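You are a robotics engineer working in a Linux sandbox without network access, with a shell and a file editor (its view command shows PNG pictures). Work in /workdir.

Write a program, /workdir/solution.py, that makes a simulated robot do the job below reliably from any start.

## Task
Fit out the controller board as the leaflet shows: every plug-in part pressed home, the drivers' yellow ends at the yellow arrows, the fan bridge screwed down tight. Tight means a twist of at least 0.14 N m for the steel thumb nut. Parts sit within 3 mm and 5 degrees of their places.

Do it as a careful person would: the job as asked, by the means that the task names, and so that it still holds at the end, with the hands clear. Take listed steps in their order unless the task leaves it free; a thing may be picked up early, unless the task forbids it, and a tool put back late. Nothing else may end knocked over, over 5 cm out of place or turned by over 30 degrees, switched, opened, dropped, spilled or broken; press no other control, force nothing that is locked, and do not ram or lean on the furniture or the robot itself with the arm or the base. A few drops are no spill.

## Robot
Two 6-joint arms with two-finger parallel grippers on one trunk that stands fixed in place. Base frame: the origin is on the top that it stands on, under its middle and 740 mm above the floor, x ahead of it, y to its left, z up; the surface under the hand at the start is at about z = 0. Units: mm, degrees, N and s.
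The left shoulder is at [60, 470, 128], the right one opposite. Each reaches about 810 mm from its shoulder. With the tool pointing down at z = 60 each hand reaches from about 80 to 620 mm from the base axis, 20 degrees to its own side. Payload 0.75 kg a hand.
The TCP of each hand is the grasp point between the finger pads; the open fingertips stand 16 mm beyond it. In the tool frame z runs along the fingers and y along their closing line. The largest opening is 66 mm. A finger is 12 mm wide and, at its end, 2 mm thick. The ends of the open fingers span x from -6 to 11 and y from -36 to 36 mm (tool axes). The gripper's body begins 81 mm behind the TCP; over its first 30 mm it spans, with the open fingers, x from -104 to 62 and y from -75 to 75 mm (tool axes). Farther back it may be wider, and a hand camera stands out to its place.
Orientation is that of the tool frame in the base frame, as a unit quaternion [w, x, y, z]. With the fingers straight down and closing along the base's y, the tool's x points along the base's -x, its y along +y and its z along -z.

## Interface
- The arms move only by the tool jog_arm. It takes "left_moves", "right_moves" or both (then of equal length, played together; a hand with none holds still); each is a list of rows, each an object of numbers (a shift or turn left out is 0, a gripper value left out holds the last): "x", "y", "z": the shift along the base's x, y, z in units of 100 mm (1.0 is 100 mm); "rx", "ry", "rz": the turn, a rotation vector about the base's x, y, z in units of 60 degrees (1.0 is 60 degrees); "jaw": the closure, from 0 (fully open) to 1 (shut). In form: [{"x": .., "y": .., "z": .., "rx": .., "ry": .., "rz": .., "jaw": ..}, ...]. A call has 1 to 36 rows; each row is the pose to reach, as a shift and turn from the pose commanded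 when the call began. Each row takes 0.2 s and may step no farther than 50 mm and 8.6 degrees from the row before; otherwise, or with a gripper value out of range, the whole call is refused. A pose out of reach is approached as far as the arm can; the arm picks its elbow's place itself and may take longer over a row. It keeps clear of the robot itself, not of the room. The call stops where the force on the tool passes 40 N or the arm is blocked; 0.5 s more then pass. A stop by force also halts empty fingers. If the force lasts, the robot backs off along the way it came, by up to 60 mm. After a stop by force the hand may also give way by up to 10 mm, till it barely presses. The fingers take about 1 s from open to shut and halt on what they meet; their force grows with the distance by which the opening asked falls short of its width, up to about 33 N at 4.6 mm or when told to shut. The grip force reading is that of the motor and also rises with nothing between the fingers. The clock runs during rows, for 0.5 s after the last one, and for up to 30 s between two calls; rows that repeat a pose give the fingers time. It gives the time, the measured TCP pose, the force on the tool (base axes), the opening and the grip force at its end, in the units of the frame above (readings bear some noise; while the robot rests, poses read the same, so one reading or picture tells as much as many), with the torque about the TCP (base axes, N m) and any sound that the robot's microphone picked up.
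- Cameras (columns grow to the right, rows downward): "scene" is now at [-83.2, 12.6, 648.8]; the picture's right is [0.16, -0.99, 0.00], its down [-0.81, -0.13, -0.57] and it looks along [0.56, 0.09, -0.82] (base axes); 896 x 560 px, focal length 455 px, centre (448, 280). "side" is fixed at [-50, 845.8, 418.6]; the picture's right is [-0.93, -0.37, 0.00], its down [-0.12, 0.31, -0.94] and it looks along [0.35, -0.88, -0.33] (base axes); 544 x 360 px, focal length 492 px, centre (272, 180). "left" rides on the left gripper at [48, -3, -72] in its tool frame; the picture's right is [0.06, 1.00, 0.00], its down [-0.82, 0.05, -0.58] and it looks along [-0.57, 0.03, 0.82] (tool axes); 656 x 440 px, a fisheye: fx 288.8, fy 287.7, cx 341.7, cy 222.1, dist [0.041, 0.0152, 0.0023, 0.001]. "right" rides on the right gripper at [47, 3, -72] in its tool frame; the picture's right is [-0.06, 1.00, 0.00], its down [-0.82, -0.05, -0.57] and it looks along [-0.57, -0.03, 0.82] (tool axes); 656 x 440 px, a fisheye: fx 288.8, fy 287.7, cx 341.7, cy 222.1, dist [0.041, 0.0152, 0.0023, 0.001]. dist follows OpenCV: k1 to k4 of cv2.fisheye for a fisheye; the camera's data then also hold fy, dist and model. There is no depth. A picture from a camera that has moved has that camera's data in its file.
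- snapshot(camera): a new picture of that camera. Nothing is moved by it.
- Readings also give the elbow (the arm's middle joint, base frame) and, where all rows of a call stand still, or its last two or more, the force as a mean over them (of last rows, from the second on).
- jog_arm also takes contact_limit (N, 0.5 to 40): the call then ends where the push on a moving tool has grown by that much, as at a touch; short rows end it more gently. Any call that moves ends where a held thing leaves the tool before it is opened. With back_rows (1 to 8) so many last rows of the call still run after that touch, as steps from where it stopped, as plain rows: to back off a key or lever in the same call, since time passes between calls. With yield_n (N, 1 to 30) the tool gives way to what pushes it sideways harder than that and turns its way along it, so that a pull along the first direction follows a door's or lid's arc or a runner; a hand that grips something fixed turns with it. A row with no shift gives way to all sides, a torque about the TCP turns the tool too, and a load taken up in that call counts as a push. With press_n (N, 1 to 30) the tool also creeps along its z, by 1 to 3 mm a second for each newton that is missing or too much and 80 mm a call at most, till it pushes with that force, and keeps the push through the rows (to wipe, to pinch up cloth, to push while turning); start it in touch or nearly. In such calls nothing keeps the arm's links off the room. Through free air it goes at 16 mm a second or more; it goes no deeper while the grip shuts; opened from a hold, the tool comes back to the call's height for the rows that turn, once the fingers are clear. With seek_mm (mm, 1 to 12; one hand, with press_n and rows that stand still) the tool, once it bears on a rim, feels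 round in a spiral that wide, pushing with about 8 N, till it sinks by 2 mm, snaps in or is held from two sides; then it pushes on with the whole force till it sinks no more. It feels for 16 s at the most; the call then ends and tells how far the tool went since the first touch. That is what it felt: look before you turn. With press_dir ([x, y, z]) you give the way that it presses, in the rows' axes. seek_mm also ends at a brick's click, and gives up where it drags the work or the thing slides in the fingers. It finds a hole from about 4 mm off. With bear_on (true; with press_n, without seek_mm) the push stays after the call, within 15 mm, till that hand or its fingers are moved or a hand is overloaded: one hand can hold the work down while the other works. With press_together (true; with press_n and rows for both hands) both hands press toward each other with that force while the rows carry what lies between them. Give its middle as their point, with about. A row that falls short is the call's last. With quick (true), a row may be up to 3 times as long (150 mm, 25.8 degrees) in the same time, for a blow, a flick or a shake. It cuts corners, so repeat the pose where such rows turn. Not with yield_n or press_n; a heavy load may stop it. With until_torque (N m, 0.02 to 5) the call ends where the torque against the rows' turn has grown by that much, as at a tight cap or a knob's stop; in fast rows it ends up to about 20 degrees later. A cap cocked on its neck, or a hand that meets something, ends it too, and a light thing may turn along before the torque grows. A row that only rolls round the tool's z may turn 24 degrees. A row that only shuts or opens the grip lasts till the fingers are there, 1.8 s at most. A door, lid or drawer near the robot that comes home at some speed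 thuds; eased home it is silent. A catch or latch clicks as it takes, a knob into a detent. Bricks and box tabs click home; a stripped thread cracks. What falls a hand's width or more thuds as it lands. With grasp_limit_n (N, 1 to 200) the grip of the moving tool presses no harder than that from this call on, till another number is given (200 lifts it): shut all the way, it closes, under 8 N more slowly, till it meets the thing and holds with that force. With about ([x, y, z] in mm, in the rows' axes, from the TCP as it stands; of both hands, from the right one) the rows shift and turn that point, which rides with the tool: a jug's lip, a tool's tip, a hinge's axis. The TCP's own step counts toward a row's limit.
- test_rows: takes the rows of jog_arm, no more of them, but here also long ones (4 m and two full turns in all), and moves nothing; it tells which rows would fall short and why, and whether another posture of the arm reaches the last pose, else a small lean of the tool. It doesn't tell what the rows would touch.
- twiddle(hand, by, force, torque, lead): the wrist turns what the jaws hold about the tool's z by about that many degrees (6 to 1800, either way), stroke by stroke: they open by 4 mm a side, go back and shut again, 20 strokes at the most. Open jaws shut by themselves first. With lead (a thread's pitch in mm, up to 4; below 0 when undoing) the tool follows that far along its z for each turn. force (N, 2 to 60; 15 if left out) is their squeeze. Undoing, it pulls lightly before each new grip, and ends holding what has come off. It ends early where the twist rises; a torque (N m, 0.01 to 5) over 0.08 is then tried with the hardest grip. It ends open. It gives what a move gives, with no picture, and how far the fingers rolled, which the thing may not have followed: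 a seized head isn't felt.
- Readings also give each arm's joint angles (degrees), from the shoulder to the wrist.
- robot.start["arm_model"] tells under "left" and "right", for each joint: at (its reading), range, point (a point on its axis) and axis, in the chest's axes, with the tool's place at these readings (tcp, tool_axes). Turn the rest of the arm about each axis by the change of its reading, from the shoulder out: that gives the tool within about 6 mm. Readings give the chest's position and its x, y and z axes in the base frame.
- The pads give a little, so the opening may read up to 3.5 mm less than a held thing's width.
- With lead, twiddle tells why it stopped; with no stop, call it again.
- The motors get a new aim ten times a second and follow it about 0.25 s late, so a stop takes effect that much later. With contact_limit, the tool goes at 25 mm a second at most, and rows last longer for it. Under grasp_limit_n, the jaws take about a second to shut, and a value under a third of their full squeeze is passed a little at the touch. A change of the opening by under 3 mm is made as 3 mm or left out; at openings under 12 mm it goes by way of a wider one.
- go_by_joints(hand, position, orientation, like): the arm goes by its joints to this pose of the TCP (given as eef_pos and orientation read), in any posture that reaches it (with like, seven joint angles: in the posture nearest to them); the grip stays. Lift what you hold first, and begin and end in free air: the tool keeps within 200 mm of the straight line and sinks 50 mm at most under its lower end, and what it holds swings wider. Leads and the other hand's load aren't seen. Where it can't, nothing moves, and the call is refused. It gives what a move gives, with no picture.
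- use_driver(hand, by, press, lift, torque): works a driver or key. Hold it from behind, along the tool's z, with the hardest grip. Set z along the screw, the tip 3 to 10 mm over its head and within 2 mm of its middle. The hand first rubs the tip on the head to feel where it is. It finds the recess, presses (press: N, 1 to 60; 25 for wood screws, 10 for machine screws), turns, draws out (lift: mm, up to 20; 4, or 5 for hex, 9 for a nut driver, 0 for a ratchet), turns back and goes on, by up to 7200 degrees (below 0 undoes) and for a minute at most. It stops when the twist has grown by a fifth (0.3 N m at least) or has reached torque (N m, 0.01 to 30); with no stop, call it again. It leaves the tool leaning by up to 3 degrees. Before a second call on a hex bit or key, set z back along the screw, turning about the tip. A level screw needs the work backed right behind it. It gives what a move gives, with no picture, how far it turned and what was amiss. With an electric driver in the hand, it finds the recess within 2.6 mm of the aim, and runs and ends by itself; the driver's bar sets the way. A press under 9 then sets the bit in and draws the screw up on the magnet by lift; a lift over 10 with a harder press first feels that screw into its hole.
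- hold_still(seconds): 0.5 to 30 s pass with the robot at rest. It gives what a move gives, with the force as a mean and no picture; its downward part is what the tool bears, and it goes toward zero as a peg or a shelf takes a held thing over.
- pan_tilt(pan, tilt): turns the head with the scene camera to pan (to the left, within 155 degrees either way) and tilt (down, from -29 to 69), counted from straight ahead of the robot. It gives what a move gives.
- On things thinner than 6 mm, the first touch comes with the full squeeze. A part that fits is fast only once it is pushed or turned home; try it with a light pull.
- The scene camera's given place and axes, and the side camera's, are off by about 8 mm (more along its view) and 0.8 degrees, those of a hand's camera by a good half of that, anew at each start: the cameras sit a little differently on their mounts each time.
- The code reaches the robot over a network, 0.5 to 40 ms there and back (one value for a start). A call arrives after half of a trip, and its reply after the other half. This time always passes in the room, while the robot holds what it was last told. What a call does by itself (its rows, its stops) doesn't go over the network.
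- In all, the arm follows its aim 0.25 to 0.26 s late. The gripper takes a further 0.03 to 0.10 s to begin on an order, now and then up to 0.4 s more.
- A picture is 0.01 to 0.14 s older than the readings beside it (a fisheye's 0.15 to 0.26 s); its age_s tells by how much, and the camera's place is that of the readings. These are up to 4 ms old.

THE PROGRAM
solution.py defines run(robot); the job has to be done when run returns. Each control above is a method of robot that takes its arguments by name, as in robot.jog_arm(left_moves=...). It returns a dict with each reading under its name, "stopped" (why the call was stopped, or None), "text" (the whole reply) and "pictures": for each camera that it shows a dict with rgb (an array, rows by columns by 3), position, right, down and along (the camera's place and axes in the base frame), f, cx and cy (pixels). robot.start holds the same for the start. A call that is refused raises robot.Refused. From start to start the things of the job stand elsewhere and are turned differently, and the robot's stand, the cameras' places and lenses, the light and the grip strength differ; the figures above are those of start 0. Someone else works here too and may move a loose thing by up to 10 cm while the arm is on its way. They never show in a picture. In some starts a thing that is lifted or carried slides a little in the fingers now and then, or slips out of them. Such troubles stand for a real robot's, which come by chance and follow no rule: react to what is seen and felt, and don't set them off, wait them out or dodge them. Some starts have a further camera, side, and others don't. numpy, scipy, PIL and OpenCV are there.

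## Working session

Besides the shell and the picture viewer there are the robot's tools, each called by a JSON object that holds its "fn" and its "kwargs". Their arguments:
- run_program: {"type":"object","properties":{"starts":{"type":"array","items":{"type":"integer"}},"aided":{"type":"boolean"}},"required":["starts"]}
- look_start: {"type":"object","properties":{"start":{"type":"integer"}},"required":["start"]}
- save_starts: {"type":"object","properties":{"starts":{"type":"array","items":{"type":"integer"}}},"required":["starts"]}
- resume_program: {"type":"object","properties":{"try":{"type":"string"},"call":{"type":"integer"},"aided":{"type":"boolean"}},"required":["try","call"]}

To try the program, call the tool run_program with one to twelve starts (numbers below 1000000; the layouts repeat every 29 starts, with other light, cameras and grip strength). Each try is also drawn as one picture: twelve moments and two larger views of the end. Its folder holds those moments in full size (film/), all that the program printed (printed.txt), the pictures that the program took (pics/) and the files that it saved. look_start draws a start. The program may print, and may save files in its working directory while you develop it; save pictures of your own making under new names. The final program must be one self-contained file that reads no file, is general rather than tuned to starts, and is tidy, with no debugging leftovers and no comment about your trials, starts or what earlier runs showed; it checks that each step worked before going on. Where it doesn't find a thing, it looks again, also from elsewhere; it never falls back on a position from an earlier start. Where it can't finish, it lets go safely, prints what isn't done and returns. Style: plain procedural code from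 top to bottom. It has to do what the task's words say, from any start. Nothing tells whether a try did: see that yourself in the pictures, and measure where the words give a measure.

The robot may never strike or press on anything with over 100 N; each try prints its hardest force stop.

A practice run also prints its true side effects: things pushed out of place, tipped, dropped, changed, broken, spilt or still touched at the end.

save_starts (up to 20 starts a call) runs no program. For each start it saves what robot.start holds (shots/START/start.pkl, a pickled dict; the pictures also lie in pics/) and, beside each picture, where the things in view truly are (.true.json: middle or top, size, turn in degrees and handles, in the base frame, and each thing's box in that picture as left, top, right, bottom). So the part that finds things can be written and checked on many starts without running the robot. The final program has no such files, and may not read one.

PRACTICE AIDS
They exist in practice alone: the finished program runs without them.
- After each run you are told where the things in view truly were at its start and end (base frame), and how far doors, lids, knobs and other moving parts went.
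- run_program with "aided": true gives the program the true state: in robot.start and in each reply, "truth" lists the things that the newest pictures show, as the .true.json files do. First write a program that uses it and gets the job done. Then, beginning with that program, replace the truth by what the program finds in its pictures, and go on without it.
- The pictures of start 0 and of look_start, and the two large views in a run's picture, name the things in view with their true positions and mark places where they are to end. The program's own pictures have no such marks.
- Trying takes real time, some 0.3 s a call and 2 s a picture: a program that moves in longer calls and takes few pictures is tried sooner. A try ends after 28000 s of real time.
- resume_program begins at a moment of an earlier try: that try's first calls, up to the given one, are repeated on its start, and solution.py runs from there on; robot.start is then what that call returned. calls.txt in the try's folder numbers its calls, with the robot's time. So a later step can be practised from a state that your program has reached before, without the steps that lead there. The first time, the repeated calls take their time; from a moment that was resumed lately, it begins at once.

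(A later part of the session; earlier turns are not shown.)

```bash
cd /workdir; cat src/m_act.py
```

```text
# ---------------------------------------------------------------- looking closely

def known_but(job, thing=None):
    return [job.board] + [other for other in job.things if other is not thing]


def forget(job, thing):
    job.things = [other for other in job.things if other is not thing]


def close_views(job, point, turns=(-100, 0, 100), reach=135, slope=22):
    """Views of a point from several sides, by the nearer hand. Other sides and the other hand make up for those not to be had."""
    arms, maps, views = sorted(job.arms.values(), key=lambda arm: (45 - point[1]) * arm.shoulder[1]), room_maps(job), []
    for number, (arm, turn) in enumerate(itertools.product(arms, (*turns, -50, 50, -160, 160))):
        if number >= len(turns) and len(views) > 2:
            break
        outward = np.degrees(np.arctan2(point[1] - arm.shoulder[1], point[0] - arm.shoulder[0]))
        for further in (0, 40, 95):
            view = look_at(job, arm, maps, point, reach + further, outward + turn, slope, views)
            if view:
                views.append(view)
                break
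    return views


def same_way_round(thing, like):
    """The stick looks alike both ways round, so it keeps the way that it is known to have."""
    if thing.kind == "memory stick":
        thing.pose = min((thing.pose, thing.pose @ HALF_TURN), key=lambda place: angle_between(place, like))
    return thing


def inspect(job, thing, least_trust=0.05):
    """Measures a thing's pose in close views. Returns it, or None if it is not there."""
    centre, known = centre_of(thing), known_but(job, thing)
    views = close_views(job, centre, reach=190 if thing.kind == "bridge" else 135)
    forget(job, thing)
    if len(views) > 1:
        found = find_bridge(job, views, known, [thing.pose]) if thing.kind == "bridge" else fit_part(thing.kind, centre, views, known, [thing.pose])
        if thing.kind == "memory stick":
            found = next((stick for stick in sticks_in_holders(views, known) if distance(stick.pose, thing.pose) < 8), found)
        log(job, "inspect", thing.kind, "trust %.2f met %.2f" % (found.trust, found.met), check(job, found), shots=(views, found, known))  # dev
        if found.trust > least_trust:
            job.things.append(same_way_round(found, thing.pose))
            return found
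    job.lost_at = centre
    return None


def search_near(job, kind, point):
    """Looks for a part round the point where it was last known to be."""
    views, found = close_views(job, np.r_[point[:2], 10], (-135, -45, 45, 135), 230 if kind == "bridge" else 200, 18), []
    if len(views) > 1:
        found = [find_bridge(job, views, known_but(job))] if kind == "bridge" else find_parts(job, views, [kind])
        found = [thing for thing in found if thing.trust > LEAST_TRUST]
    log(job, "search near", point.round(), [(thing.kind, "%.2f" % thing.trust, check(job, thing)) for thing in found])  # dev
    job.things += found


def in_tool_axes(tool, diagonal):
    axes = np.kron(np.eye(2), tool[:3, :3])
    return axes @ np.diag(diagonal) @ axes.T


def still_holds(arm):
    return arm.gap > 1.5


def gap_fits(arm, width):
    return still_holds(arm) and width - 3.5 < arm.gap < width + 1


def measure_held(job, arm, own, others):
    """Measures how a part lies between the fingers, from the hand's own view and those of the other hand."""
    held, known, views = arm.held, known_but(job), [own, *others]
    for view in others:
        view.fingers = view.fingers + own.fingers
    guess = own.tool @ held.in_hand
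    middle = carry(guess, held.shape.middle)
    patches = [make_patch(view, middle, known) for view in views]
    guesses = [guess, *nearby_poses(held.kind, patches, guess, in_tool_axes(own.tool, [1, 0, 1, 0, 1, 0]))]
    prior = in_tool_axes(own.tool, np.array([3, 0.5, 3, 0.03, 0.4, 0.03]) ** -2)
    found = judged(held.kind, guesses, views, known, patches, prior=prior, anchor=guess)
    if found.met < 0.4 or not gap_fits(arm, held.width):
        turned = judged(held.kind, likely_poses(held.kind, patches, middle), views, known, patches)
        if turned.met > found.met + 0.1:
            found, held.width = same_way_round(turned, guess), arm.gap + 1
    log(job, "held", arm.hand, "met %.2f trust %.2f gap %.1f" % (found.met, found.trust, arm.gap), "moved", deg(step_between(held.in_hand, inverse(own.tool) @ found.pose)), check(job, found, True), shots=(views, found, known))  # dev
    if found.met < 0.25:
        return False
    refine(found, [own], known, (1.5, 1.2), np.diag(np.repeat([0.25, 0.003], 3) ** -2.0))
    held.in_hand = inverse(own.tool) @ found.pose
    return True


def side_views(job, maps, target):
    """The right hand's views of a part in the left one, from both sides of the line along which the fingers close."""
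    right, tool, views = job.arms["right"], tool_at(job.arms["left"]), []
    for angle in (-28, 28):
        sight = tool[:3, :3] @ turn_about(Z, angle) @ turn_about(X, 10) @ Y
        tools = np.array([pose(frame(sight, X) @ turn_about(Z, roll) @ turn_about(X, -15), target - 145 * sight)
                          for roll in range(-60, 75, 15)]) @ right.grip
        joints = joints_to(right, tools, UPRIGHT_WRIST)
        rooms = np.min([joint_room(right, joints), hand_headroom(maps, tools, right.gap), bodies_apart(tool, tools) - 10], 0)
        if any(rooms[index] > 3 and travel(job, right, maps, joints[index]) for index in np.argsort(-rooms)[:3]):
            views.append(look(job, right))
    return views


def show_held(job):
    """Holds the part in the left hand out to the right hand's camera and measures it. Returns whether that worked."""
    left, right, maps = job.arms["left"], job.arms["right"], room_maps(job)
    turn = turn_about(Z, 75) @ turn_about(Y, 42) @ frame(-Z, Y)
    if not travel(job, left, maps, joints_to(left, pose(turn, (250, 15, 130) - turn @ TIP), UPRIGHT_WRIST)) or not still_holds(left):
        return False
    others = side_views(job, maps, carry(tool_at(left) @ left.held.in_hand, left.held.shape.middle))
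    go_home(job, right, maps)
    return bool(others) and measure_held(job, left, look(job, left), others)


def sight_bridge(job, arm):
    """Measures how the bridge lies between the fingers. Returns whether it is there."""
    view = look(job, arm)
    bridge = make_thing("bridge", view.tool @ arm.held.in_hand)
    prior = in_tool_axes(view.tool, np.array([2, 0.3, 1.5, 0.02, 0.25, 0.02]) ** -2)
    met = refine(bridge, [view], known_but(job), (10, 7, 5, 3, 2, 1.5, 1.2), prior)
    log(job, "held bridge met %.2f gap %.1f" % (met, arm.gap), "moved", deg(step_between(arm.held.in_hand, inverse(view.tool) @ bridge.pose)), shots=([view], bridge, known_but(job)))  # dev
    arm.held.in_hand = inverse(view.tool) @ bridge.pose
    return met > 0.2 and still_holds(arm)


# ---------------------------------------------------------------- taking up, laying down and passing on

def hover(job, arm, maps, tool, way):
    """Travels to a pose that lies off tool along way, as near as is clear of things."""
    for back in (STANDOFF * 0.6, STANDOFF, STANDOFF * 1.5, STANDOFF * 2):
        start = shift(*(back * way)) @ tool
        joints = joints_to(arm, start, UPRIGHT_WRIST)
        if joint_room(arm, joints) > 0 and hand_headroom(maps, start, arm.gap, carried_points(arm)) > 6 and travel(job, arm, maps, joints):
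            return True
    log(job, "no way to hover", arm.hand)  # dev
    return False


def withdraw(job, arm, way):
    """Moves the tool straight along way till it is clear of things. Returns whether it got away."""
    tool, maps = tool_at(arm), room_maps(job)
    ends = [shift(*(back * way)) @ tool for back in (30, 45, 60, 80)]
    ends = [end for end in ends if joint_room(arm, joints_to(arm, end, arm.joints)) > -12]
    clear = [end for end in ends if hand_headroom(maps, end, arm.gap, carried_points(arm)) > 11] + ends[-1:]
    return bool(clear) and not glide(job, arm, clear[0], 8, touching=True)["stopped"] and distance(tool, tool_at(arm)) > 10


def reach_for(job, arm, thing, grip, known, spread):
    """Closes in on a thing from a little way off, following it in the hand's pictures, and grips it. Returns whether it holds."""
    prior, anchor = np.diag(np.repeat(spread, 3) ** -2.0), thing.pose
    for back in (11, 0):
        view = look(job, arm)
        thing.met = refine(thing, [view], known, prior=prior, anchor=anchor)
        log(job, "reach", arm.hand, back, "met %.2f" % thing.met, deg(step_between(anchor, thing.pose)), "fix", deg(arm.fix.step), shots=([view], thing, known))  # dev
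        if thing.met < 0.16:
            return False
        tool = thing.pose @ grip.tools @ shift(0, 0, -back)
        if back:
            set_jaws(job, arm, grip.openings)
            glide(job, arm, tool, 8)
        else:
            glide(job, arm, tool, 2.5, touching=True)
        settle(job, arm, tool, 0.6, 3)
    settle(job, arm, tool, 2, 4)
    log(job, "at grip", tool[:3, :3].T @ tip_miss(arm, tool), "gap", arm.gap, "F", job.reply[arm.hand + "_contact_force"])  # dev
    if norm(tip_miss(arm, tool) @ tool[:3, :3] - Z) > 3.6:
        return False
    set_jaws(job, arm, 0)
    log(job, "shut", arm.gap, "of", grip.widths)  # dev
    if not gap_fits(arm, grip.widths):
        set_jaws(job, arm, grip.openings)
        return False
    in_hand = inverse(grip.tools)
    in_hand[[0, 2], 3] = (inverse(tool_at(arm)) @ thing.pose)[[0, 2], 3]
    arm.held = Record(kind=thing.kind, shape=thing.shape, width=grip.widths, in_hand=in_hand)
    return True


def take_up(job, arm, thing, grip):
    """Lifts a thing with this grip. Returns whether the hand has it."""
    tool = thing.pose @ grip.tools
    set_jaws(job, arm, FULL_GAP)
    if not hover(job, arm, room_maps(job), tool, -tool[:3, 2]):
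        return False
    if reach_for(job, arm, thing, grip, known_but(job, thing), (0.6, 0.015)):
        forget(job, thing)
        gripped = tool_at(arm)
        if withdraw(job, arm, Z) and still_holds(arm):
            return True
        log(job, "lift failed", arm.gap)  # dev
        if still_holds(arm):
            glide(job, arm, gripped, 4, touching=True)
            set_jaws(job, arm, grip.openings)
        job.things.append(thing)
    leave(job, arm)
    return False


def leave(job, arm):
    """Draws the empty hand back and opens it."""
    arm.held = None
    withdraw(job, arm, -tool_at(arm)[:3, 2])
    set_jaws(job, arm, FULL_GAP)


def let_go(job, arm, spare=8):
    """Opens the hand. What it held is noted where it is left."""
    thing = make_thing(arm.held.kind, tool_at(arm) @ arm.held.in_hand)
    set_jaws(job, arm, opening_for(max(arm.held.width, arm.gap), spare))
    job.things.append(thing)
    leave(job, arm)
    return thing


def lay_down(job, arm):
    """Lays what a hand holds on a free spot of the mat."""
    maps = room_maps(job)
    for place in resting_places(job, arm, maps):
        tool = place @ inverse(arm.held.in_hand)
        if still_holds(arm) and hover(job, arm, maps, tool, Z):
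            look(job, arm)
            glide(job, arm, shift(0, 0, 6) @ tool, 8)
            glide(job, arm, tool, 2, touching=True)
            log(job, "lay down", place[:3, 3], "up", place[2, :3], "slant %.0f" % slants(tool), tip_miss(arm, tool))  # dev
            job.free_spots.append(centre_of(let_go(job, arm)))
            return
    log(job, "nowhere to lay down")  # dev


def put_away(job, arm):
    """Lays down what a hand holds. If that has slipped out, it has to be looked for below the hand."""
    if still_holds(arm):
        lay_down(job, arm)
    if arm.held and not still_holds(arm):
        job.lost_at = carry(tool_at(arm), TIP)
        log(job, "SLIPPED OUT", job.lost_at)  # dev
        leave(job, arm)


def meet(job, maps, finals):
    """Brings the hands to where the left one can take the part from the right one. Returns its grip, or None."""
    left, right = job.arms["left"], job.arms["right"]
    giver = inverse(right.held.in_hand)
    takers = takers_for(giver, right.held.width, distinct(finals, 300))
    for index in range(min(len(takers.worths), 8)):
        grip = select(takers, index)
        for place in meeting_places(job, maps, giver, grip.tools):
            if still_holds(right) and travel(job, right, maps, joints_to(right, place @ giver, UPRIGHT_WRIST)):
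                stations = [joints_to(left, place @ grip.tools @ shift(0, 0, -back), UPRIGHT_WRIST) for back in (STANDOFF, 80, 120)]
                log(job, "meeting", place[:3, 3], "slants", slants(tool_at(right)).round(), slants(place @ grip.tools).round(), "worth %.2f hold %.2f" % (grip.worths, grip.holds))  # dev
                if any(joint_room(left, joints) > 0 and travel(job, left, maps, joints) for joints in stations):
                    return select(takers, [index])
                log(job, "taker has no way")  # dev


def hand_over(job, finals):
    """Passes the part in the right hand to the left one. Returns whether the left one has it."""
    left, right, maps = job.arms["left"], job.arms["right"], room_maps(job)
    set_jaws(job, left, 40)
    for _ in range(3):
        grips = meet(job, maps, finals)
        if grips is None or not still_holds(right) or not measure_held(job, right, look(job, right), [look(job, left)]):
            break
        part = make_thing(right.held.kind, tool_at(right) @ right.held.in_hand)
        if len(takers_for(inverse(right.held.in_hand), right.held.width, grips).worths) \
                and norm(np.cross(tip_miss(left, part.pose @ grips.tools[0]), (part.pose @ grips.tools[0])[:3, 2])) < 12:
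            grip = select(grips, 0)
            grip.openings = opening_for(grip.widths, 6)
            if not reach_for(job, left, part, grip, known_but(job) + fingers_at(tool_at(right), right.gap), (0.8, 0.012)):
                withdraw(job, left, -tool_at(left)[:3, 2])
                set_jaws(job, left, 40)
                continue
            set_jaws(job, right, opening_for(right.held.width, 8))
            right.held = None
            glide(job, right, tool_at(right) @ shift(0, 0, -STANDOFF), 8, holds=0)
            go_home(job, right, maps)
            set_jaws(job, right, FULL_GAP)
            return True
        go_home(job, left, maps)
    go_home(job, left, maps)
    set_jaws(job, left, FULL_GAP)
    return False
```

```bash
cd /workdir; cat src/n_fit.py; cat xp.py dev.py build.py t63.py t67.py
```

```text
# ---------------------------------------------------------------- putting parts home

JOINT_STIFFNESS = np.array([65, 400, 340, 15, 55, 15])
SEAT_HEIGHT, HARDEST_PUSH = POST_TOP + 6, 32
THREAD_PITCH, STROKE, TIGHT_TWIST = 0.8, 275, 0.22


def push(job, arm, tool, force, rows=8):
    """Takes the tool to a pose, aiming each joint on by what it takes to press against this force there."""
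    first, goal = arm.joints, joints_to(arm, tool, arm.joints)
    at, points, axes = chain(arm, goal)
    torques = np.cross(axes, carry(at, TIP) - points) @ -force / 1000
    sides = np.sign(torques) * (np.abs(torques) > 0.2)
    aim = goal + arm.leads[:, 0] + sides * arm.leads[:, 1] + np.degrees(torques / JOINT_STIFFNESS)
    start = first + arm.leads[:, 0]
    reply = play(job, arm, [chain(arm, start + (aim - start) * min(1, k / rows))[0] for k in range(1, rows + 4)])
    open("push.txt", "a").write(repr([np.round(v, 3).tolist() for v in (force, aim - arm.joints, arm.leads[:, 0], arm.joints, reply["left_contact_force"], reply["left_torque"])]) + "\n")  # dev
    return reply


def bear_down(job, arm, tool):
    """Presses the fingertips down toward a pose, harder step by step and evening out the sideways push, till they go no deeper."""
    asked, last = 12.0 * Z, np.inf
    for _ in range(8):
        reply = push(job, arm, tool, asked)
        miss, felt = tip_miss(arm, tool), np.array(reply[arm.hand + "_contact_force"])
        log(job, "push %.0f" % asked[2], miss, "F", felt, "asked", asked, "gap", arm.gap, sounds(job))  # dev
        if reply["stopped"] or felt[2] > HARDEST_PUSH or miss[2] < -2.5 or (miss[2] < 1.2 and last - miss[2] < 0.15 and felt[2] > 20):
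            break
        asked[2] += np.clip(1.2 * (HARDEST_PUSH + 1 - felt[2]), 3, 10)
        asked[:2] += np.clip(0.8 * (miss[:2] - felt[:2]), -5, 5)
        last = miss[2]
    ease_off(job, arm)


def ease_off(job, arm):
    play(job, arm, [resting_command(arm)])


def handiest(job, tools, gap):
    """The index of the tool pose that the left hand has most room for, among things and in its joints."""
    arm = job.arms["left"]
    return np.argmax(np.minimum(reach_room(arm, tools), 40) + 3 * side_room(room_maps(job), carry_each(tools, finger_points(gap))))


def line_up(job, arm, goal, heights):
    """Brings the held part down to each height over its goal in turn, by the hand's pictures. Returns whether it is still held."""
    for height in heights:
        if arm.held.kind == "bridge":
            sight_bridge(job, arm)
        else:
            look(job, arm)
        if not still_holds(arm):
            return False
        tool = shift(0, 0, height) @ goal @ inverse(arm.held.in_hand)
        if distance(tool, tool_at(arm)) > 2:
            glide(job, arm, tool, 8 if distance(tool, tool_at(arm)) > 8 else 1.5)
        settle(job, arm, tool, 0.35 if height == heights[-1] else 0.8, 4)
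        log(job, "lined", height, tip_miss(arm, tool), "%.1f deg" % angle_between(tool_at(arm), tool), "fix", deg(arm.fix.step))  # dev
    return True


def part_miss(arm, goal):
    return (tool_at(arm) @ arm.held.in_hand)[:3, 3] - goal[:3, 3]


def lower(job, arm, goal, height):
    """Lowers the held part toward a height over its goal; the arm gives way if it lands sooner. Returns the height reached."""
    glide(job, arm, shift(0, 0, height) @ goal @ inverse(arm.held.in_hand), 1.2, touching=True)
    log(job, "lowered to %.1f" % height, part_miss(arm, goal), "F", job.reply["left_contact_force"], sounds(job))  # dev
    return part_miss(arm, goal)[2]


def enter(job, arm, goal, rim, width, nudge=0):
    """Lowers the held part past the height at which it could land on a rim, feeling round if it does. Returns whether it is past."""
    if lower(job, arm, goal, rim - 4) > rim - 2 and nudge:
        push(job, arm, shift(0, 0, rim - 4) @ goal @ inverse(arm.held.in_hand), nudge * Z)
        log(job, "nudged", part_miss(arm, goal), job.reply["left_contact_force"])  # dev
    if part_miss(arm, goal)[2] > rim - 2:
        play(job, arm, [arm.command] * 10, press_n=10, seek_mm=width, press_dir=[0, 0, -1])
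        look(job, arm)
        log(job, "looked", part_miss(arm, goal))  # dev
    miss = part_miss(arm, goal)
    return still_holds(arm) and miss[2] < rim - 1.5 and norm(miss[:2]) < 3.5


def plug_in(job, arm, goal):
    """Pushes the held part into its socket. Returns whether it is in."""
    pins = -arm.held.shape.corners[:, 2].min()
    if not line_up(job, arm, goal, (pins + 4, pins + 1.2)) or not enter(job, arm, goal, pins, 3, 4):
        return False
    bear_down(job, arm, shift(*(0.5 * part_miss(arm, goal) * [1, 1, 0])) @ goal @ inverse(arm.held.in_hand))
    look(job, arm)
    log(job, "pushed", part_miss(arm, goal))  # dev
    return part_miss(arm, goal)[2] < pins - 2.2


def set_on_studs(job, arm, goal):
    """Lowers the held bridge over its studs. Returns whether it lies on the posts."""
    studs = STUD_TOP - POST_TOP
    if not line_up(job, arm, goal, (studs + 5, studs + 2, studs + 1.5)):
        return False
    checkpoint(job, "lined bridge", goal=goal)  # dev
    return enter(job, arm, goal, studs, 2) and sight_bridge(job, arm) \
        and lower(job, arm, goal, studs - 8) < studs - 6 and lower(job, arm, goal, -1) < 2


def set_on_stud(job, arm, goal):
    """Slides the held nut over its stud down to the thread. Returns whether it is there."""
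    stud = STUD_TOP - SEAT_HEIGHT
    if not line_up(job, arm, goal, (stud + 4, stud + 1.2)):
        return False
    checkpoint(job, "lined nut", goal=goal)  # dev
    return enter(job, arm, goal, stud, 3) and lower(job, arm, goal, 3.5) < stud - 4.5


def lift_out(job, arm, goal):
    """Draws the held part straight up from its place. Returns whether it came."""
    height = {"bridge": STUD_TOP - POST_TOP, "nut": STUD_TOP - SEAT_HEIGHT}.get(arm.held.kind, 8) + 4
    glide(job, arm, shift(0, 0, height - part_miss(arm, goal)[2]) @ tool_at(arm), 2, touching=True)
    log(job, "lifted out", part_miss(arm, goal), "F", job.reply["left_contact_force"], "gap", arm.gap)  # dev
    return part_miss(arm, goal)[2] > height - 6


def spin(job, arm, axis):
    """One stroke that turns the tool clockwise about an upright axis, bearing down a little. It ends where the twist rises."""
    first, path = tool_at(arm), [arm.joints]
    for angle in np.linspace(0, STROKE, 35)[1:]:
        screw = pose(turn_about(-Z, angle), -Z * (THREAD_PITCH * angle / 360 + min(1, angle / 45)))
        path.append(joints_to(arm, shift(*axis) @ screw @ shift(*-axis) @ first, path[-1]))
    return drive(job, arm, path[1:], holds=0, until_torque=0.1)


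def tighten(job, seat):
    """Turns the nut on a stud down, stroke by stroke, and then tight. Returns whether it took the full twist down there."""
    arm, turned, seated, tight = job.arms["left"], 0, False, False
    tool = pose(frame(-Z, X), seat[:3, 3] + (6.5 + TIP[2]) * Z)
    tool = tool @ pose(turn_about(Z, joints_to(arm, tool, UPRIGHT_WRIST)[5] - STROKE / 2))
    set_jaws(job, arm, 29)
    if not hover(job, arm, room_maps(job), tool, Z):
        return False
    for height in (16, 0):
        look(job, arm)
        glide(job, arm, shift(0, 0, height) @ tool, 6)
    look(job, arm)
    for _ in range(16):
        settle(job, arm, tool, 0.5, 3)
        set_jaws(job, arm, 0)
        if not 15 < arm.gap < 21:
            break
        if seated:
            reply = take_reply(job, job.robot.twiddle(hand="left", by=60, force=30, lead=THREAD_PITCH, torque=TIGHT_TWIST))
            rejoin(job, arm)
            seated, tight = False, "torque" in (reply["stopped"] or "")
            log(job, "twiddle", reply["stopped"], tip_miss(arm, tool), check(job, make_thing("nut", seat), True))  # dev
        else:
            first = arm.joints[5]
            seated = bool(spin(job, arm, seat[:3, 3])["stopped"])
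            turned += first - arm.joints[5]
            log(job, "stroke %.0f" % turned, seated, carry(tool_at(arm), Z * TIP[2]) - seat[:3, 3], "gap", arm.gap, "q", arm.joints.round())  # dev
        if tight:
            break
        set_jaws(job, arm, 28)
        swing(job, arm, joints_to(arm, tool, arm.joints))
    set_jaws(job, arm, 29)
    leave(job, arm)
    return tight


def goal_for_held(job, goals):
    """The goal that the left hand can best bring its part to as it holds it, or None if it needs another grip."""
    arm = job.arms["left"]
    tools = np.array(goals) @ inverse(arm.held.in_hand)
    index = handiest(job, tools, arm.held.width + 4)
    room = side_room(room_maps(job), carry(tools[index], finger_points(arm.held.width)))
    log(job, "goal slant %.0f room %.1f" % (slants(tools[index]), room))  # dev
    if slants(tools[index]) < (12 if arm.held.kind == "nut" else 42) and room > -2 and reach_room(arm, tools[index]) > 0:
        return goals[index]


def put_in_place(job, goals):
    """Brings the part in the left hand to its place and leaves it there. Returns whether it did."""
    arm = job.arms["left"]
    fit = {"bridge": set_on_studs, "nut": set_on_stud}.get(arm.held.kind, plug_in)
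    for _ in range(3):
        if not (sight_bridge(job, arm) if arm.held.kind == "bridge" else show_held(job)):
            break
        goal = goal_for_held(job, goals)
        if goal is None or not hover(job, arm, room_maps(job), shift(0, 0, 12) @ goal @ inverse(arm.held.in_hand), Z):
            break
        if fit(job, arm, goal) or (still_holds(arm) and not lift_out(job, arm, goal)):
            thing = let_go(job, arm, 5)
            thing.pose = goal
            log(job, "left", check(job, thing, True))  # dev
            return True
        arm.failures.append(goal @ inverse(arm.held.in_hand))
        if not still_holds(arm):
            break
        withdraw(job, arm, Z)
    return False


def press_home(job, thing, goal):
    """Presses on the top of a part that stands in its socket, with the fingertips shut. Returns how high over home it felt it."""
    arm, top, reach = job.arms["left"], GRIP_BLOCKS[thing.kind][0][2][1], 0.3 * np.ptp(thing.shape.corners[:, :2], axis=0)
    high_side = np.r_[np.clip(90 * thing.pose[2, :2], -reach, reach), top]
    turns = [turn_about(Z, angle) @ frame(-Z, tool_at(arm)[:3, 0]) for angle in (0, 45, -45, 90, -90, 135, -135, 180)]
    tools = np.array([pose(turn, carry(thing.pose, high_side) - turn @ TIP) for turn in turns])
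    tool, height = tools[handiest(job, shift(0, 0, 4) @ tools, 0)], np.inf
    if hover(job, arm, room_maps(job), shift(0, 0, 8) @ tool, Z):
        set_jaws(job, arm, 0)
        look(job, arm)
        glide(job, arm, shift(0, 0, 4) @ tool, 8)
        settle(job, arm, shift(0, 0, 4) @ tool, 0.6, 2)
        glide(job, arm, shift(0, 0, -1) @ tool, 1.5, touching=True)
        tool = pose(tool[:3, :3], carry(goal, high_side) - tool[:3, :3] @ TIP)
        bear_down(job, arm, tool)
        height = tip_miss(arm, tool)[2]
        log(job, "eased %.1f" % height, tip_miss(arm, tool), "F", job.reply["left_contact_force"])  # dev
        leave(job, arm)
    return height


def nearest_goal(thing, goals):
    return min(goals, key=lambda goal: angle_between(goal, thing.pose))


def misfit(thing, goals):
    """How far a thing is from the nearest of its goals: sideways and upward in mm, and in degrees."""
    goal = nearest_goal(thing, goals)
    offset = carry(thing.pose, (0, 0, 3)) - carry(goal, (0, 0, 3))
    tilt = np.degrees(np.arccos(min(1, thing.pose[:3, 2] @ goal[:3, 2])))
    return norm(offset[:2]), offset[2], tilt if thing.kind == "nut" else angle_between(goal, thing.pose)
"experiment helpers"
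import dev
from dev import *
START=os.getcwd().split('start')[-1]
class Tap:
    "counts calls; keeps truth and sounds"
    def __init__(s,robot,n=0): s.r=robot; s.start=robot.start; s.Refused=robot.Refused; s.truth={}; s.n=n; s.sounds=[]; s.note(robot.start)
    def note(s,r):
        for name in {o['name'] for o in r.get('truth') or []}: 
            new=[o for o in r['truth'] if o['name']==name]
            s.truth[name]=new+[o for o in s.truth.get(name,[]) if all(norm(np.subtract(o['centre'],q['centre']))>12 for q in new)] if name in('stepper driver','steel thumb nut') else new
    def __getattr__(s,k):
        def f(**a):
            s.n+=1
            try: r=getattr(s.r,k)(**a)
            except s.Refused as e: open('log.txt','a').write('REFUSED %s %s\n'%(k,str(e)[:200])); raise
            s.note(r); s.last=r
            s.sounds+=[l for l in txt(r) if 'click' in l or 'thud' in l or 'crack' in l or 'sound' in l or 'hear' in l]
            return r
        return f
def txt(r): return [l for l in r['text'].split('\n') if not (':' in l and l.split(':')[0] in r and 'sound' not in l) and 'allow a turn' not in l]
def sounds(job): s=job.robot.sounds; job.robot.sounds=[]; return s or ''
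def deg(s): return np.round(s*[1,1,1,57.3,57.3,57.3],1)
COUNT=[0]
def log(job,*a,shots=None):
    tag=''
    if shots:
        views,t,known=shots; COUNT[0]+=1; tag='#%d'%COUNT[0]; os.makedirs('shots',exist_ok=True); ims=[]
        for v in views:
            c=centre_of(t); half=int(np.clip(1.25*t.shape.radius*290/norm(c-v.pose[:3,3]),25,300)); ims.append(cv2.resize(overlay(v,[t],known,c,half,max(1,200//half),1.15),(240,240),interpolation=cv2.INTER_AREA))
            cv2.putText(ims[-1],tag+' '+str(a[0]),(2,14),0,0.45,(0,255,255))
        cv2.imwrite('shots/%03d.jpg'%COUNT[0],np.hstack(ims))
        pickle.dump(([slim(v) for v in views],(t.kind,t.pose),[(k.kind,k.pose) for k in known if k.kind!='finger']),open('shots/%03d.pkl'%COUNT[0],'wb'))
    open('log.txt','a').write('%.0f/%d/%.0f '%(job.reply['t'],job.robot.n,time.process_time())+' '.join(map(str,a))+' '+tag+'\n')
def check(job,t,fresh=False):
    if not job.robot.truth: return centre_of(t).round().tolist()
    if fresh: job.robot.snapshot(camera='left')
    off=np.r_[job.grid%50-25,0]; c=centre_of(t)-off
    T=[o for n,l in job.robot.truth.items() if KIND.get(n)==t.kind for o in l]
    if not T: return 'no truth'
    o=min(T,key=lambda o:norm(c-o['centre']))
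    return 'true %s yaw %s tilt %s, off %s tilt %.0f'%(o['centre'],o.get('yaw'),o.get('tilt'),(c-o['centre']).round(1),np.degrees(np.arccos(np.clip(t.pose[2,2],-1,1)))) if fresh or norm(c-o['centre'])>1.6 else 'ok'
def checkpoint(job,name,**more):
    os.makedirs('ck',exist_ok=True); r=job.robot; job.robot=None; g=vars(job).pop('guesses',None)
    pickle.dump((job,more),open('ck/%d.pkl'%r.n,'wb')); job.robot=r; open('log.txt','a').write('CHECKPOINT %d %s\n'%(r.n,name))
def restore(robot,run,n):
    job,more=pickle.load(open(f'/workdir/runs/{run}/ck/{n}.pkl','rb')); job.robot=Tap(robot,n); return job,Record(**more)
def show(name,ims,cols=3,scale=1.0): mont(ims,cols,'/workdir/v/'+name+'.png',scale)
def slim(v):
    p=dict(v.picture); p['rgb']=cv2.imencode('.jpg',p['rgb'],[cv2.IMWRITE_JPEG_QUALITY,97,cv2.IMWRITE_JPEG_SAMPLING_FACTOR,cv2.IMWRITE_JPEG_SAMPLING_FACTOR_444])[1]
    return Record(**{**{k:x for k,x in vars(v).items() if k not in('image','smooth','sharp','valid','fingers','opening')},'picture':p})
def fat(v):
    p=dict(v.picture)
    if p['rgb'].ndim<3: p['rgb']=cv2.imdecode(p['rgb'],1)
    w=make_view(p,v.pose); vars(w).update(vars(v)); w.fingers=fingers_at(v.tool,v.gap); return w
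def load_job(st):
    D=pickle.load(open(f'/workdir/data/survey_{st}.pkl','rb')); off=np.r_[(D['grid'])%50-25,0]
    V=[fat(v) for v in D['left']+D['right']]
    F=[make_thing(k,p) for k,p in pickle.load(open(f'/workdir/data/fix_{st}.pkl','rb'))]
    job=Record(board=F[0],things=F[1:],arms=D['arms'],grid=D['grid']); job.surroundings=surroundings(job,job.board.pose)
    T=[(KIND[o['name']],np.array(o['centre'])+off,o) for o in D['truth'] if o['name'] in KIND]
    return job,V,T,D
KIND['fan bridge']='bridge'
for _k in ('log','check','deg','sounds','checkpoint','txt'): setattr(dev,_k,globals()[_k])
def probe(job,arm,view):
    "how the own camera sees the held part at the believed pose"
    t=make_thing(arm.held.kind,view.tool@arm.held.in_hand); p0=t.pose
    m0=refine(Record(**vars(t)),[view],known_but(job),(1.2,),np.eye(6)*1e6)
    m1=refine(t,[view],known_but(job),(4,3,2,1.5,1.2),in_tool_axes(view.tool,np.array([1,0.3,1,0.01,0.08,0.01])**-2))
    log(job,'probe %.2f -> %.2f'%(m0,m1),deg(step_between(arm.held.in_hand,inverse(view.tool)@t.pose)),shots=([view],make_thing(t.kind,p0),known_but(job)))
dev.probe=probe
def start_job(robot):
    job=begin(Tap(robot)); views=first_survey(job); job.tasks=task_list(job.board.pose); take_stock(job,views); return job,views
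import os,sys,glob,pickle,time
os.environ['OPENBLAS_NUM_THREADS']='1'
for _f in sorted(glob.glob('/workdir/src/*.py')): exec(compile(open(_f).read(),_f,'exec'))
from mont import mont
np.set_printoptions(precision=2,suppress=True,linewidth=200)
def bgr(a): return np.ascontiguousarray(np.clip(a,0,255).astype(np.uint8)[...,::-1])
def ortho(v,x0,x1,y0,y1,z,s,T=np.eye(4),img=None):
    A,B=np.meshgrid(x0+(np.arange(int((x1-x0)*s))+.5)/s,y1-(np.arange(int((y1-y0)*s))+.5)/s)
    uv=pixels_of(v,carry(T,np.stack([A,B,np.full_like(A,z)],-1))).astype(np.float32)
    return cv2.remap(v.sharp if img is None else img,uv,None,cv2.INTER_CUBIC)
def old_views(name):
    L=pickle.load(open(f'/workdir/data/{name}.pkl','rb')); V=[]
    for kind,h,r,cmd in L:
        if kind=='snap':
            p=r['pictures'][h]; R=r['readings']
            T=pose(Rotation.from_matrix(np.array([p['right'],p['down'],p['along']]).T).as_matrix(),p['position'])
            v=Record(image=p['rgb'].astype(np.float32),lens=Record(focal=np.array([p['f'],p.get('fy',p['f'])]),centre=np.array([p['cx'],p['cy']]),dist=p.get('dist')),pose=T.copy(),read=T,hand=h,aim=p.get('aim'),truth=r.get('truth'),cmd=cmd[h] if h in cmd else None)
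            if h in('left','right'):
                w,x,y,z=R[h+'_orientation']; v.tool=pose(Rotation.from_quat([x,y,z,w]).as_matrix(),R[h+'_eef_pos']); v.q=np.array(R[h+'_joint angles'])[[0,1,3,4,5,6]]; v.gap=R[h+'_finger_gap']
            V.append(v)
    return L[0][2],V
def prep(v,fingers=()):
    v.image=v.image.astype(np.float32); m=mat_mask(v.image)>0; v.image=v.image*(PAINT_COLOURS[0]/np.median(v.image[m],0)).astype(np.float32); v.smooth=blur(v.image,0.6); v.sharp=blur(v.image,0.5)
    h,w=v.image.shape[:2]; yy,xx=np.mgrid[:h,:w]
    val=(np.hypot(xx-v.lens.centre[0],yy-v.lens.centre[1])<322)&(xx>3)&(yy>3)&(xx<w-4)&(yy<h-4)
    v.fingers=list(fingers); v.grain=0.35
    if not fingers:
        f=cv2.morphologyEx((blur(v.image,1).max(2)<75).astype(np.uint8),cv2.MORPH_OPEN,np.ones((9,9)))
        n,lab=cv2.connectedComponents(f); keep=np.unique(lab[380:]); f=np.isin(lab,keep[keep>0]).astype(np.uint8); f[:135]=0
        val&=cv2.dilate(f,np.ones((15,15)))==0
    v.valid=val.astype(np.float32); return v
def overlay(v,things,others=(),centre=None,half=60,scale=4,gain=1.3,draw=True):
    if centre is None: c=np.array([328,220]); box=(0,0,656,440)
    else:
        c=pixels_of(v,np.array(centre,float)); box=(int(c[0]-half),int(c[1]-half),2*half,2*half)
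    M=np.array([[scale,0,-scale*box[0]+(scale-1)/2],[0,scale,-scale*box[1]+(scale-1)/2]],float)
    im=bgr(cv2.warpAffine(v.sharp*gain,M,(int(box[2]*scale),int(box[3]*scale)),flags=cv2.INTER_CUBIC))
    for t in things if draw else []:
        e=visible_edges(v,t,[o for o in [*things,*others] if o is not t]); E=t.shape.edges
        d=E.tangents[e.index]*E.lengths[e.index,None]*0.3
        A=pixels_of(v,carry(t.pose,e.points-d))@M[:,:2].T+M[:,2]; B=pixels_of(v,carry(t.pose,e.points+d))@M[:,:2].T+M[:,2]
        for a,b in zip(A,B): cv2.line(im,tuple((a*16).astype(int)),tuple((b*16).astype(int)),(255,0,255),1,cv2.LINE_AA,4)
    return im
def fit_dims(build,P,insts,spacing=3,sched=(4,3,2,2,1.5,1.5,1.2),fixed=(),cam=True,sig=2.0,pose_sig=None,quiet=False):
    "insts: Records with pose, views, others; fits dims P, poses, and (cam) each view's pose against its grid information"
    names=[k for k in P if k not in fixed]; P=dict(P); P0=dict(P)
    for reach in sched:
        sh=make_shape(build(Record(**P)),spacing); D=[]
        for k in names:
            Q=dict(P);Q[k]+=0.05; pl=planes_of([s for s in build(Record(**Q)) if s.role!='hull']).planes.astype(float)
            E=sh.edges; a=pl[E.solids[:,None],E.faces]; b=sh.seen.planes[E.solids[:,None],E.faces].astype(float)
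            g=lambda p:p[...,3]-np.einsum('nfk,nk->nf',p[...,:3],E.points)
            A=np.concatenate([b[...,:3],E.tangents[:,None]],1)
            D.append(np.linalg.solve(A,np.c_[(g(a)-g(b))/0.05,np.zeros(len(A))][...,None])[...,0])
        D=np.array(D).reshape(len(names),len(sh.edges.points),3); n=len(names); N=n+6*len(insts)
        H=np.zeros((N,N)); g=np.zeros(N); st=[]; back=[]
        H[:n,:n]+=np.eye(n)/sig**2; g[:n]+=np.array([P0[k]-P[k] for k in names])/sig**2
        for i,t in enumerate(insts):
            t.shape=sh; sl=slice(n+6*i,n+6*i+6)
            if not hasattr(t,'pose0'): t.pose0=t.pose.copy()
            ps=np.array(getattr(t,'sig',pose_sig if pose_sig is not None else [10,10,10,.3,.3,.3]),float)
            H[sl,sl]+=np.diag(1/ps**2); g[sl]+=step_between(t.pose,t.pose0)/ps**2
            for v in t.views:
                e=visible_edges(v,t,t.others)
                if len(e.index)<5: continue
                m,w,J=edge_terms(v,t.pose,e,reach); w=w*tapered(m,reach*1.1)/0.5**2
                A=np.zeros((len(m),N)); A[:,sl]=J; A[:,:n]=np.einsum('pnk,nk->np',D[:,e.index]@t.pose[:3,:3].T,J[:,:3])
                H+=A.T@(A*w[:,None]); g+=A.T@(w*m); st.append(np.c_[m,w])
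                if cam:
                    if not hasattr(v,'pose0'): v.pose0=v.pose.copy()
                    C=-np.c_[J[:,:3],J[:,3:]+np.cross(t.pose[:3,3]-v.pose[:3,3],J[:,:3])]
                    Hc=C.T@(C*w[:,None])+v.H; gc=C.T@(w*m)+v.H@step_between(v.pose,v.pose0); B=A.T@(C*w[:,None])
                    H-=B@np.linalg.solve(Hc,B.T); g-=B@np.linalg.solve(Hc,gc); back.append((v,Hc,gc,B))
        x=np.linalg.solve(H,g)
        for k,d in zip(names,x): P[k]+=d
        for i,t in enumerate(insts): t.pose=nudged(t.pose,x[n+6*i:n+6*i+6])
        for v,Hc,gc,B in back: v.pose=nudged(v.pose,np.linalg.solve(Hc,gc-B.T@x))
    st=np.concatenate(st); sd=np.sqrt(np.diag(inverse(H)))
    if not quiet:
        print('n',len(st),'rms %.2f'%np.sqrt(np.average(st[:,0]**2,weights=st[:,1])),'within.7: %.2f'%np.mean((np.abs(st[:,0])<.7)&(st[:,1]>0.1)))
        print(', '.join('%s=%.2f'%(k,P[k])+('(%.1f)'%s if s>0.08 else '') for k,s in zip(names,sd)))
    sh=make_shape(build(Record(**P)),spacing)
    for t in insts: t.shape=sh
    return P

KIND={'stepper driver':'driver','grey relay':'relay','steel thumb nut':'nut','green terminal plug':'green plug','orange terminal plug':'orange plug','black terminal plug':'black plug','red fuse':'red fuse','blue fuse':'blue fuse','memory stick':'memory stick'}
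import signal,json
def watchdog(seconds):
    def stop(*a): raise SystemExit('watchdog')
    signal.signal(signal.SIGALRM,stop); signal.alarm(seconds)
watchdog(900)
def load_pic(f):
    p=json.load(open(f[:-3]+'json')); p['rgb']=cv2.imread(f)[...,::-1].copy(); return p
import glob,re,sys,ast
text=''.join(open(f).read() for f in sorted(glob.glob('/workdir/src/*.py')))
lines=[l for l in text.split('\n') if not l.rstrip().endswith('# dev')]
text='\n'.join(lines).rstrip()+'\n'
ast.parse(text)
open(sys.argv[1] if len(sys.argv)>1 else '/workdir/solution.py','w').write(text)
print(len(lines),'lines; longest',max(map(len,lines)))
for i,l in enumerate(lines):
    if re.search(r'\b(log|check|probe|checkpoint|sounds|deg|txt|open|pickle)\(',l): print('LEFTOVER',i+1,l)
from xp import *
import multiprocessing as mp
def one(run):
    ck=min(glob.glob(run+'/ck/*.pkl'),key=lambda f:int(os.path.basename(f)[:-4]))
    job,_=pickle.load(open(ck,'rb')); D=pickle.load(open(run+'/survey.pkl','rb')); V=[fat(v) for v in D['views']]
    job.robot=Record(truth=D['truth'],n=0); job.things=[]; job.surroundings=surroundings(job,job.board.pose); t0=time.process_time()
    dev.log=lambda *a,**k:None
    take_stock(job,V); off=np.r_[job.grid%50-25,0]
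    T=[(KIND[n],np.array(o['centre'])+off) for n,l in D['truth'].items() if n in KIND for o in l]
    out=[]
    for k,c in T:
        d=min([norm(centre_of(t)-c) for t in job.things if t.kind==k],default=99)
        if d>3: out.append('MISS %s %s d%.0f'%(k,c.round(),d))
    real=lambda t:min([norm(centre_of(t)-c) for k,c in T if t.kind==k],default=99)
    for t in job.things:
        if t.kind in PART_SOLIDS and real(t)>6: out.append('PHANTOM %s %s trust %.2f met %.2f'%(t.kind,centre_of(t).round(),t.trust,t.met))
        elif t.kind in PART_SOLIDS and t.trust<0.12: out.append('weak %s %.2f met %.2f'%(t.kind,t.trust,t.met))
    for t in job.guesses:
        if real(t)>12 and t.trust>0.02 and not any(t is u for u in job.things): out.append('rival %s %.2f'%(t.kind,t.trust))
    return '%s %.0fs %s'%(run[5:],time.process_time()-t0,'; '.join(out))
if __name__=='__main__':
    watchdog(560)
    runs=[os.path.dirname(f) for p in sys.argv[1:] for f in sorted(glob.glob('runs/%s*/survey.pkl'%p))]
    with mp.Pool(4) as p:
        for l in p.imap(one,runs): print(l,flush=True)
from xp import *
run=sys.argv[1]; kind=sys.argv[2]; c=np.array(eval(sys.argv[3]),float)
ck=min(glob.glob(run+'/ck/*.pkl'),key=lambda f:int(os.path.basename(f)[:-4]))
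job,_=pickle.load(open(ck,'rb')); D=pickle.load(open(run+'/survey.pkl','rb')); V=[fat(v) for v in D['views']]
c=c+np.r_[job.grid%50-25,0]
K=[job.board]+[t for t in job.things if t.kind not in DULL_KINDS]
ev=part_evidence(V,K,[kind])[kind]
for h,s in peaks(ev,work_area(job,job.things),14): print('%.2f'%h,s,'<<<' if norm((s-c)[:2])<12 else '')
B=best_views(V,c,4); f=fit_part(kind,c,B,K); print(centre_of(f),f.met,f.colour,f.trust)
show('a',[overlay(v,[f],K,c,40,3,1.0,d) for d in (0,1) for v in B],4)
```

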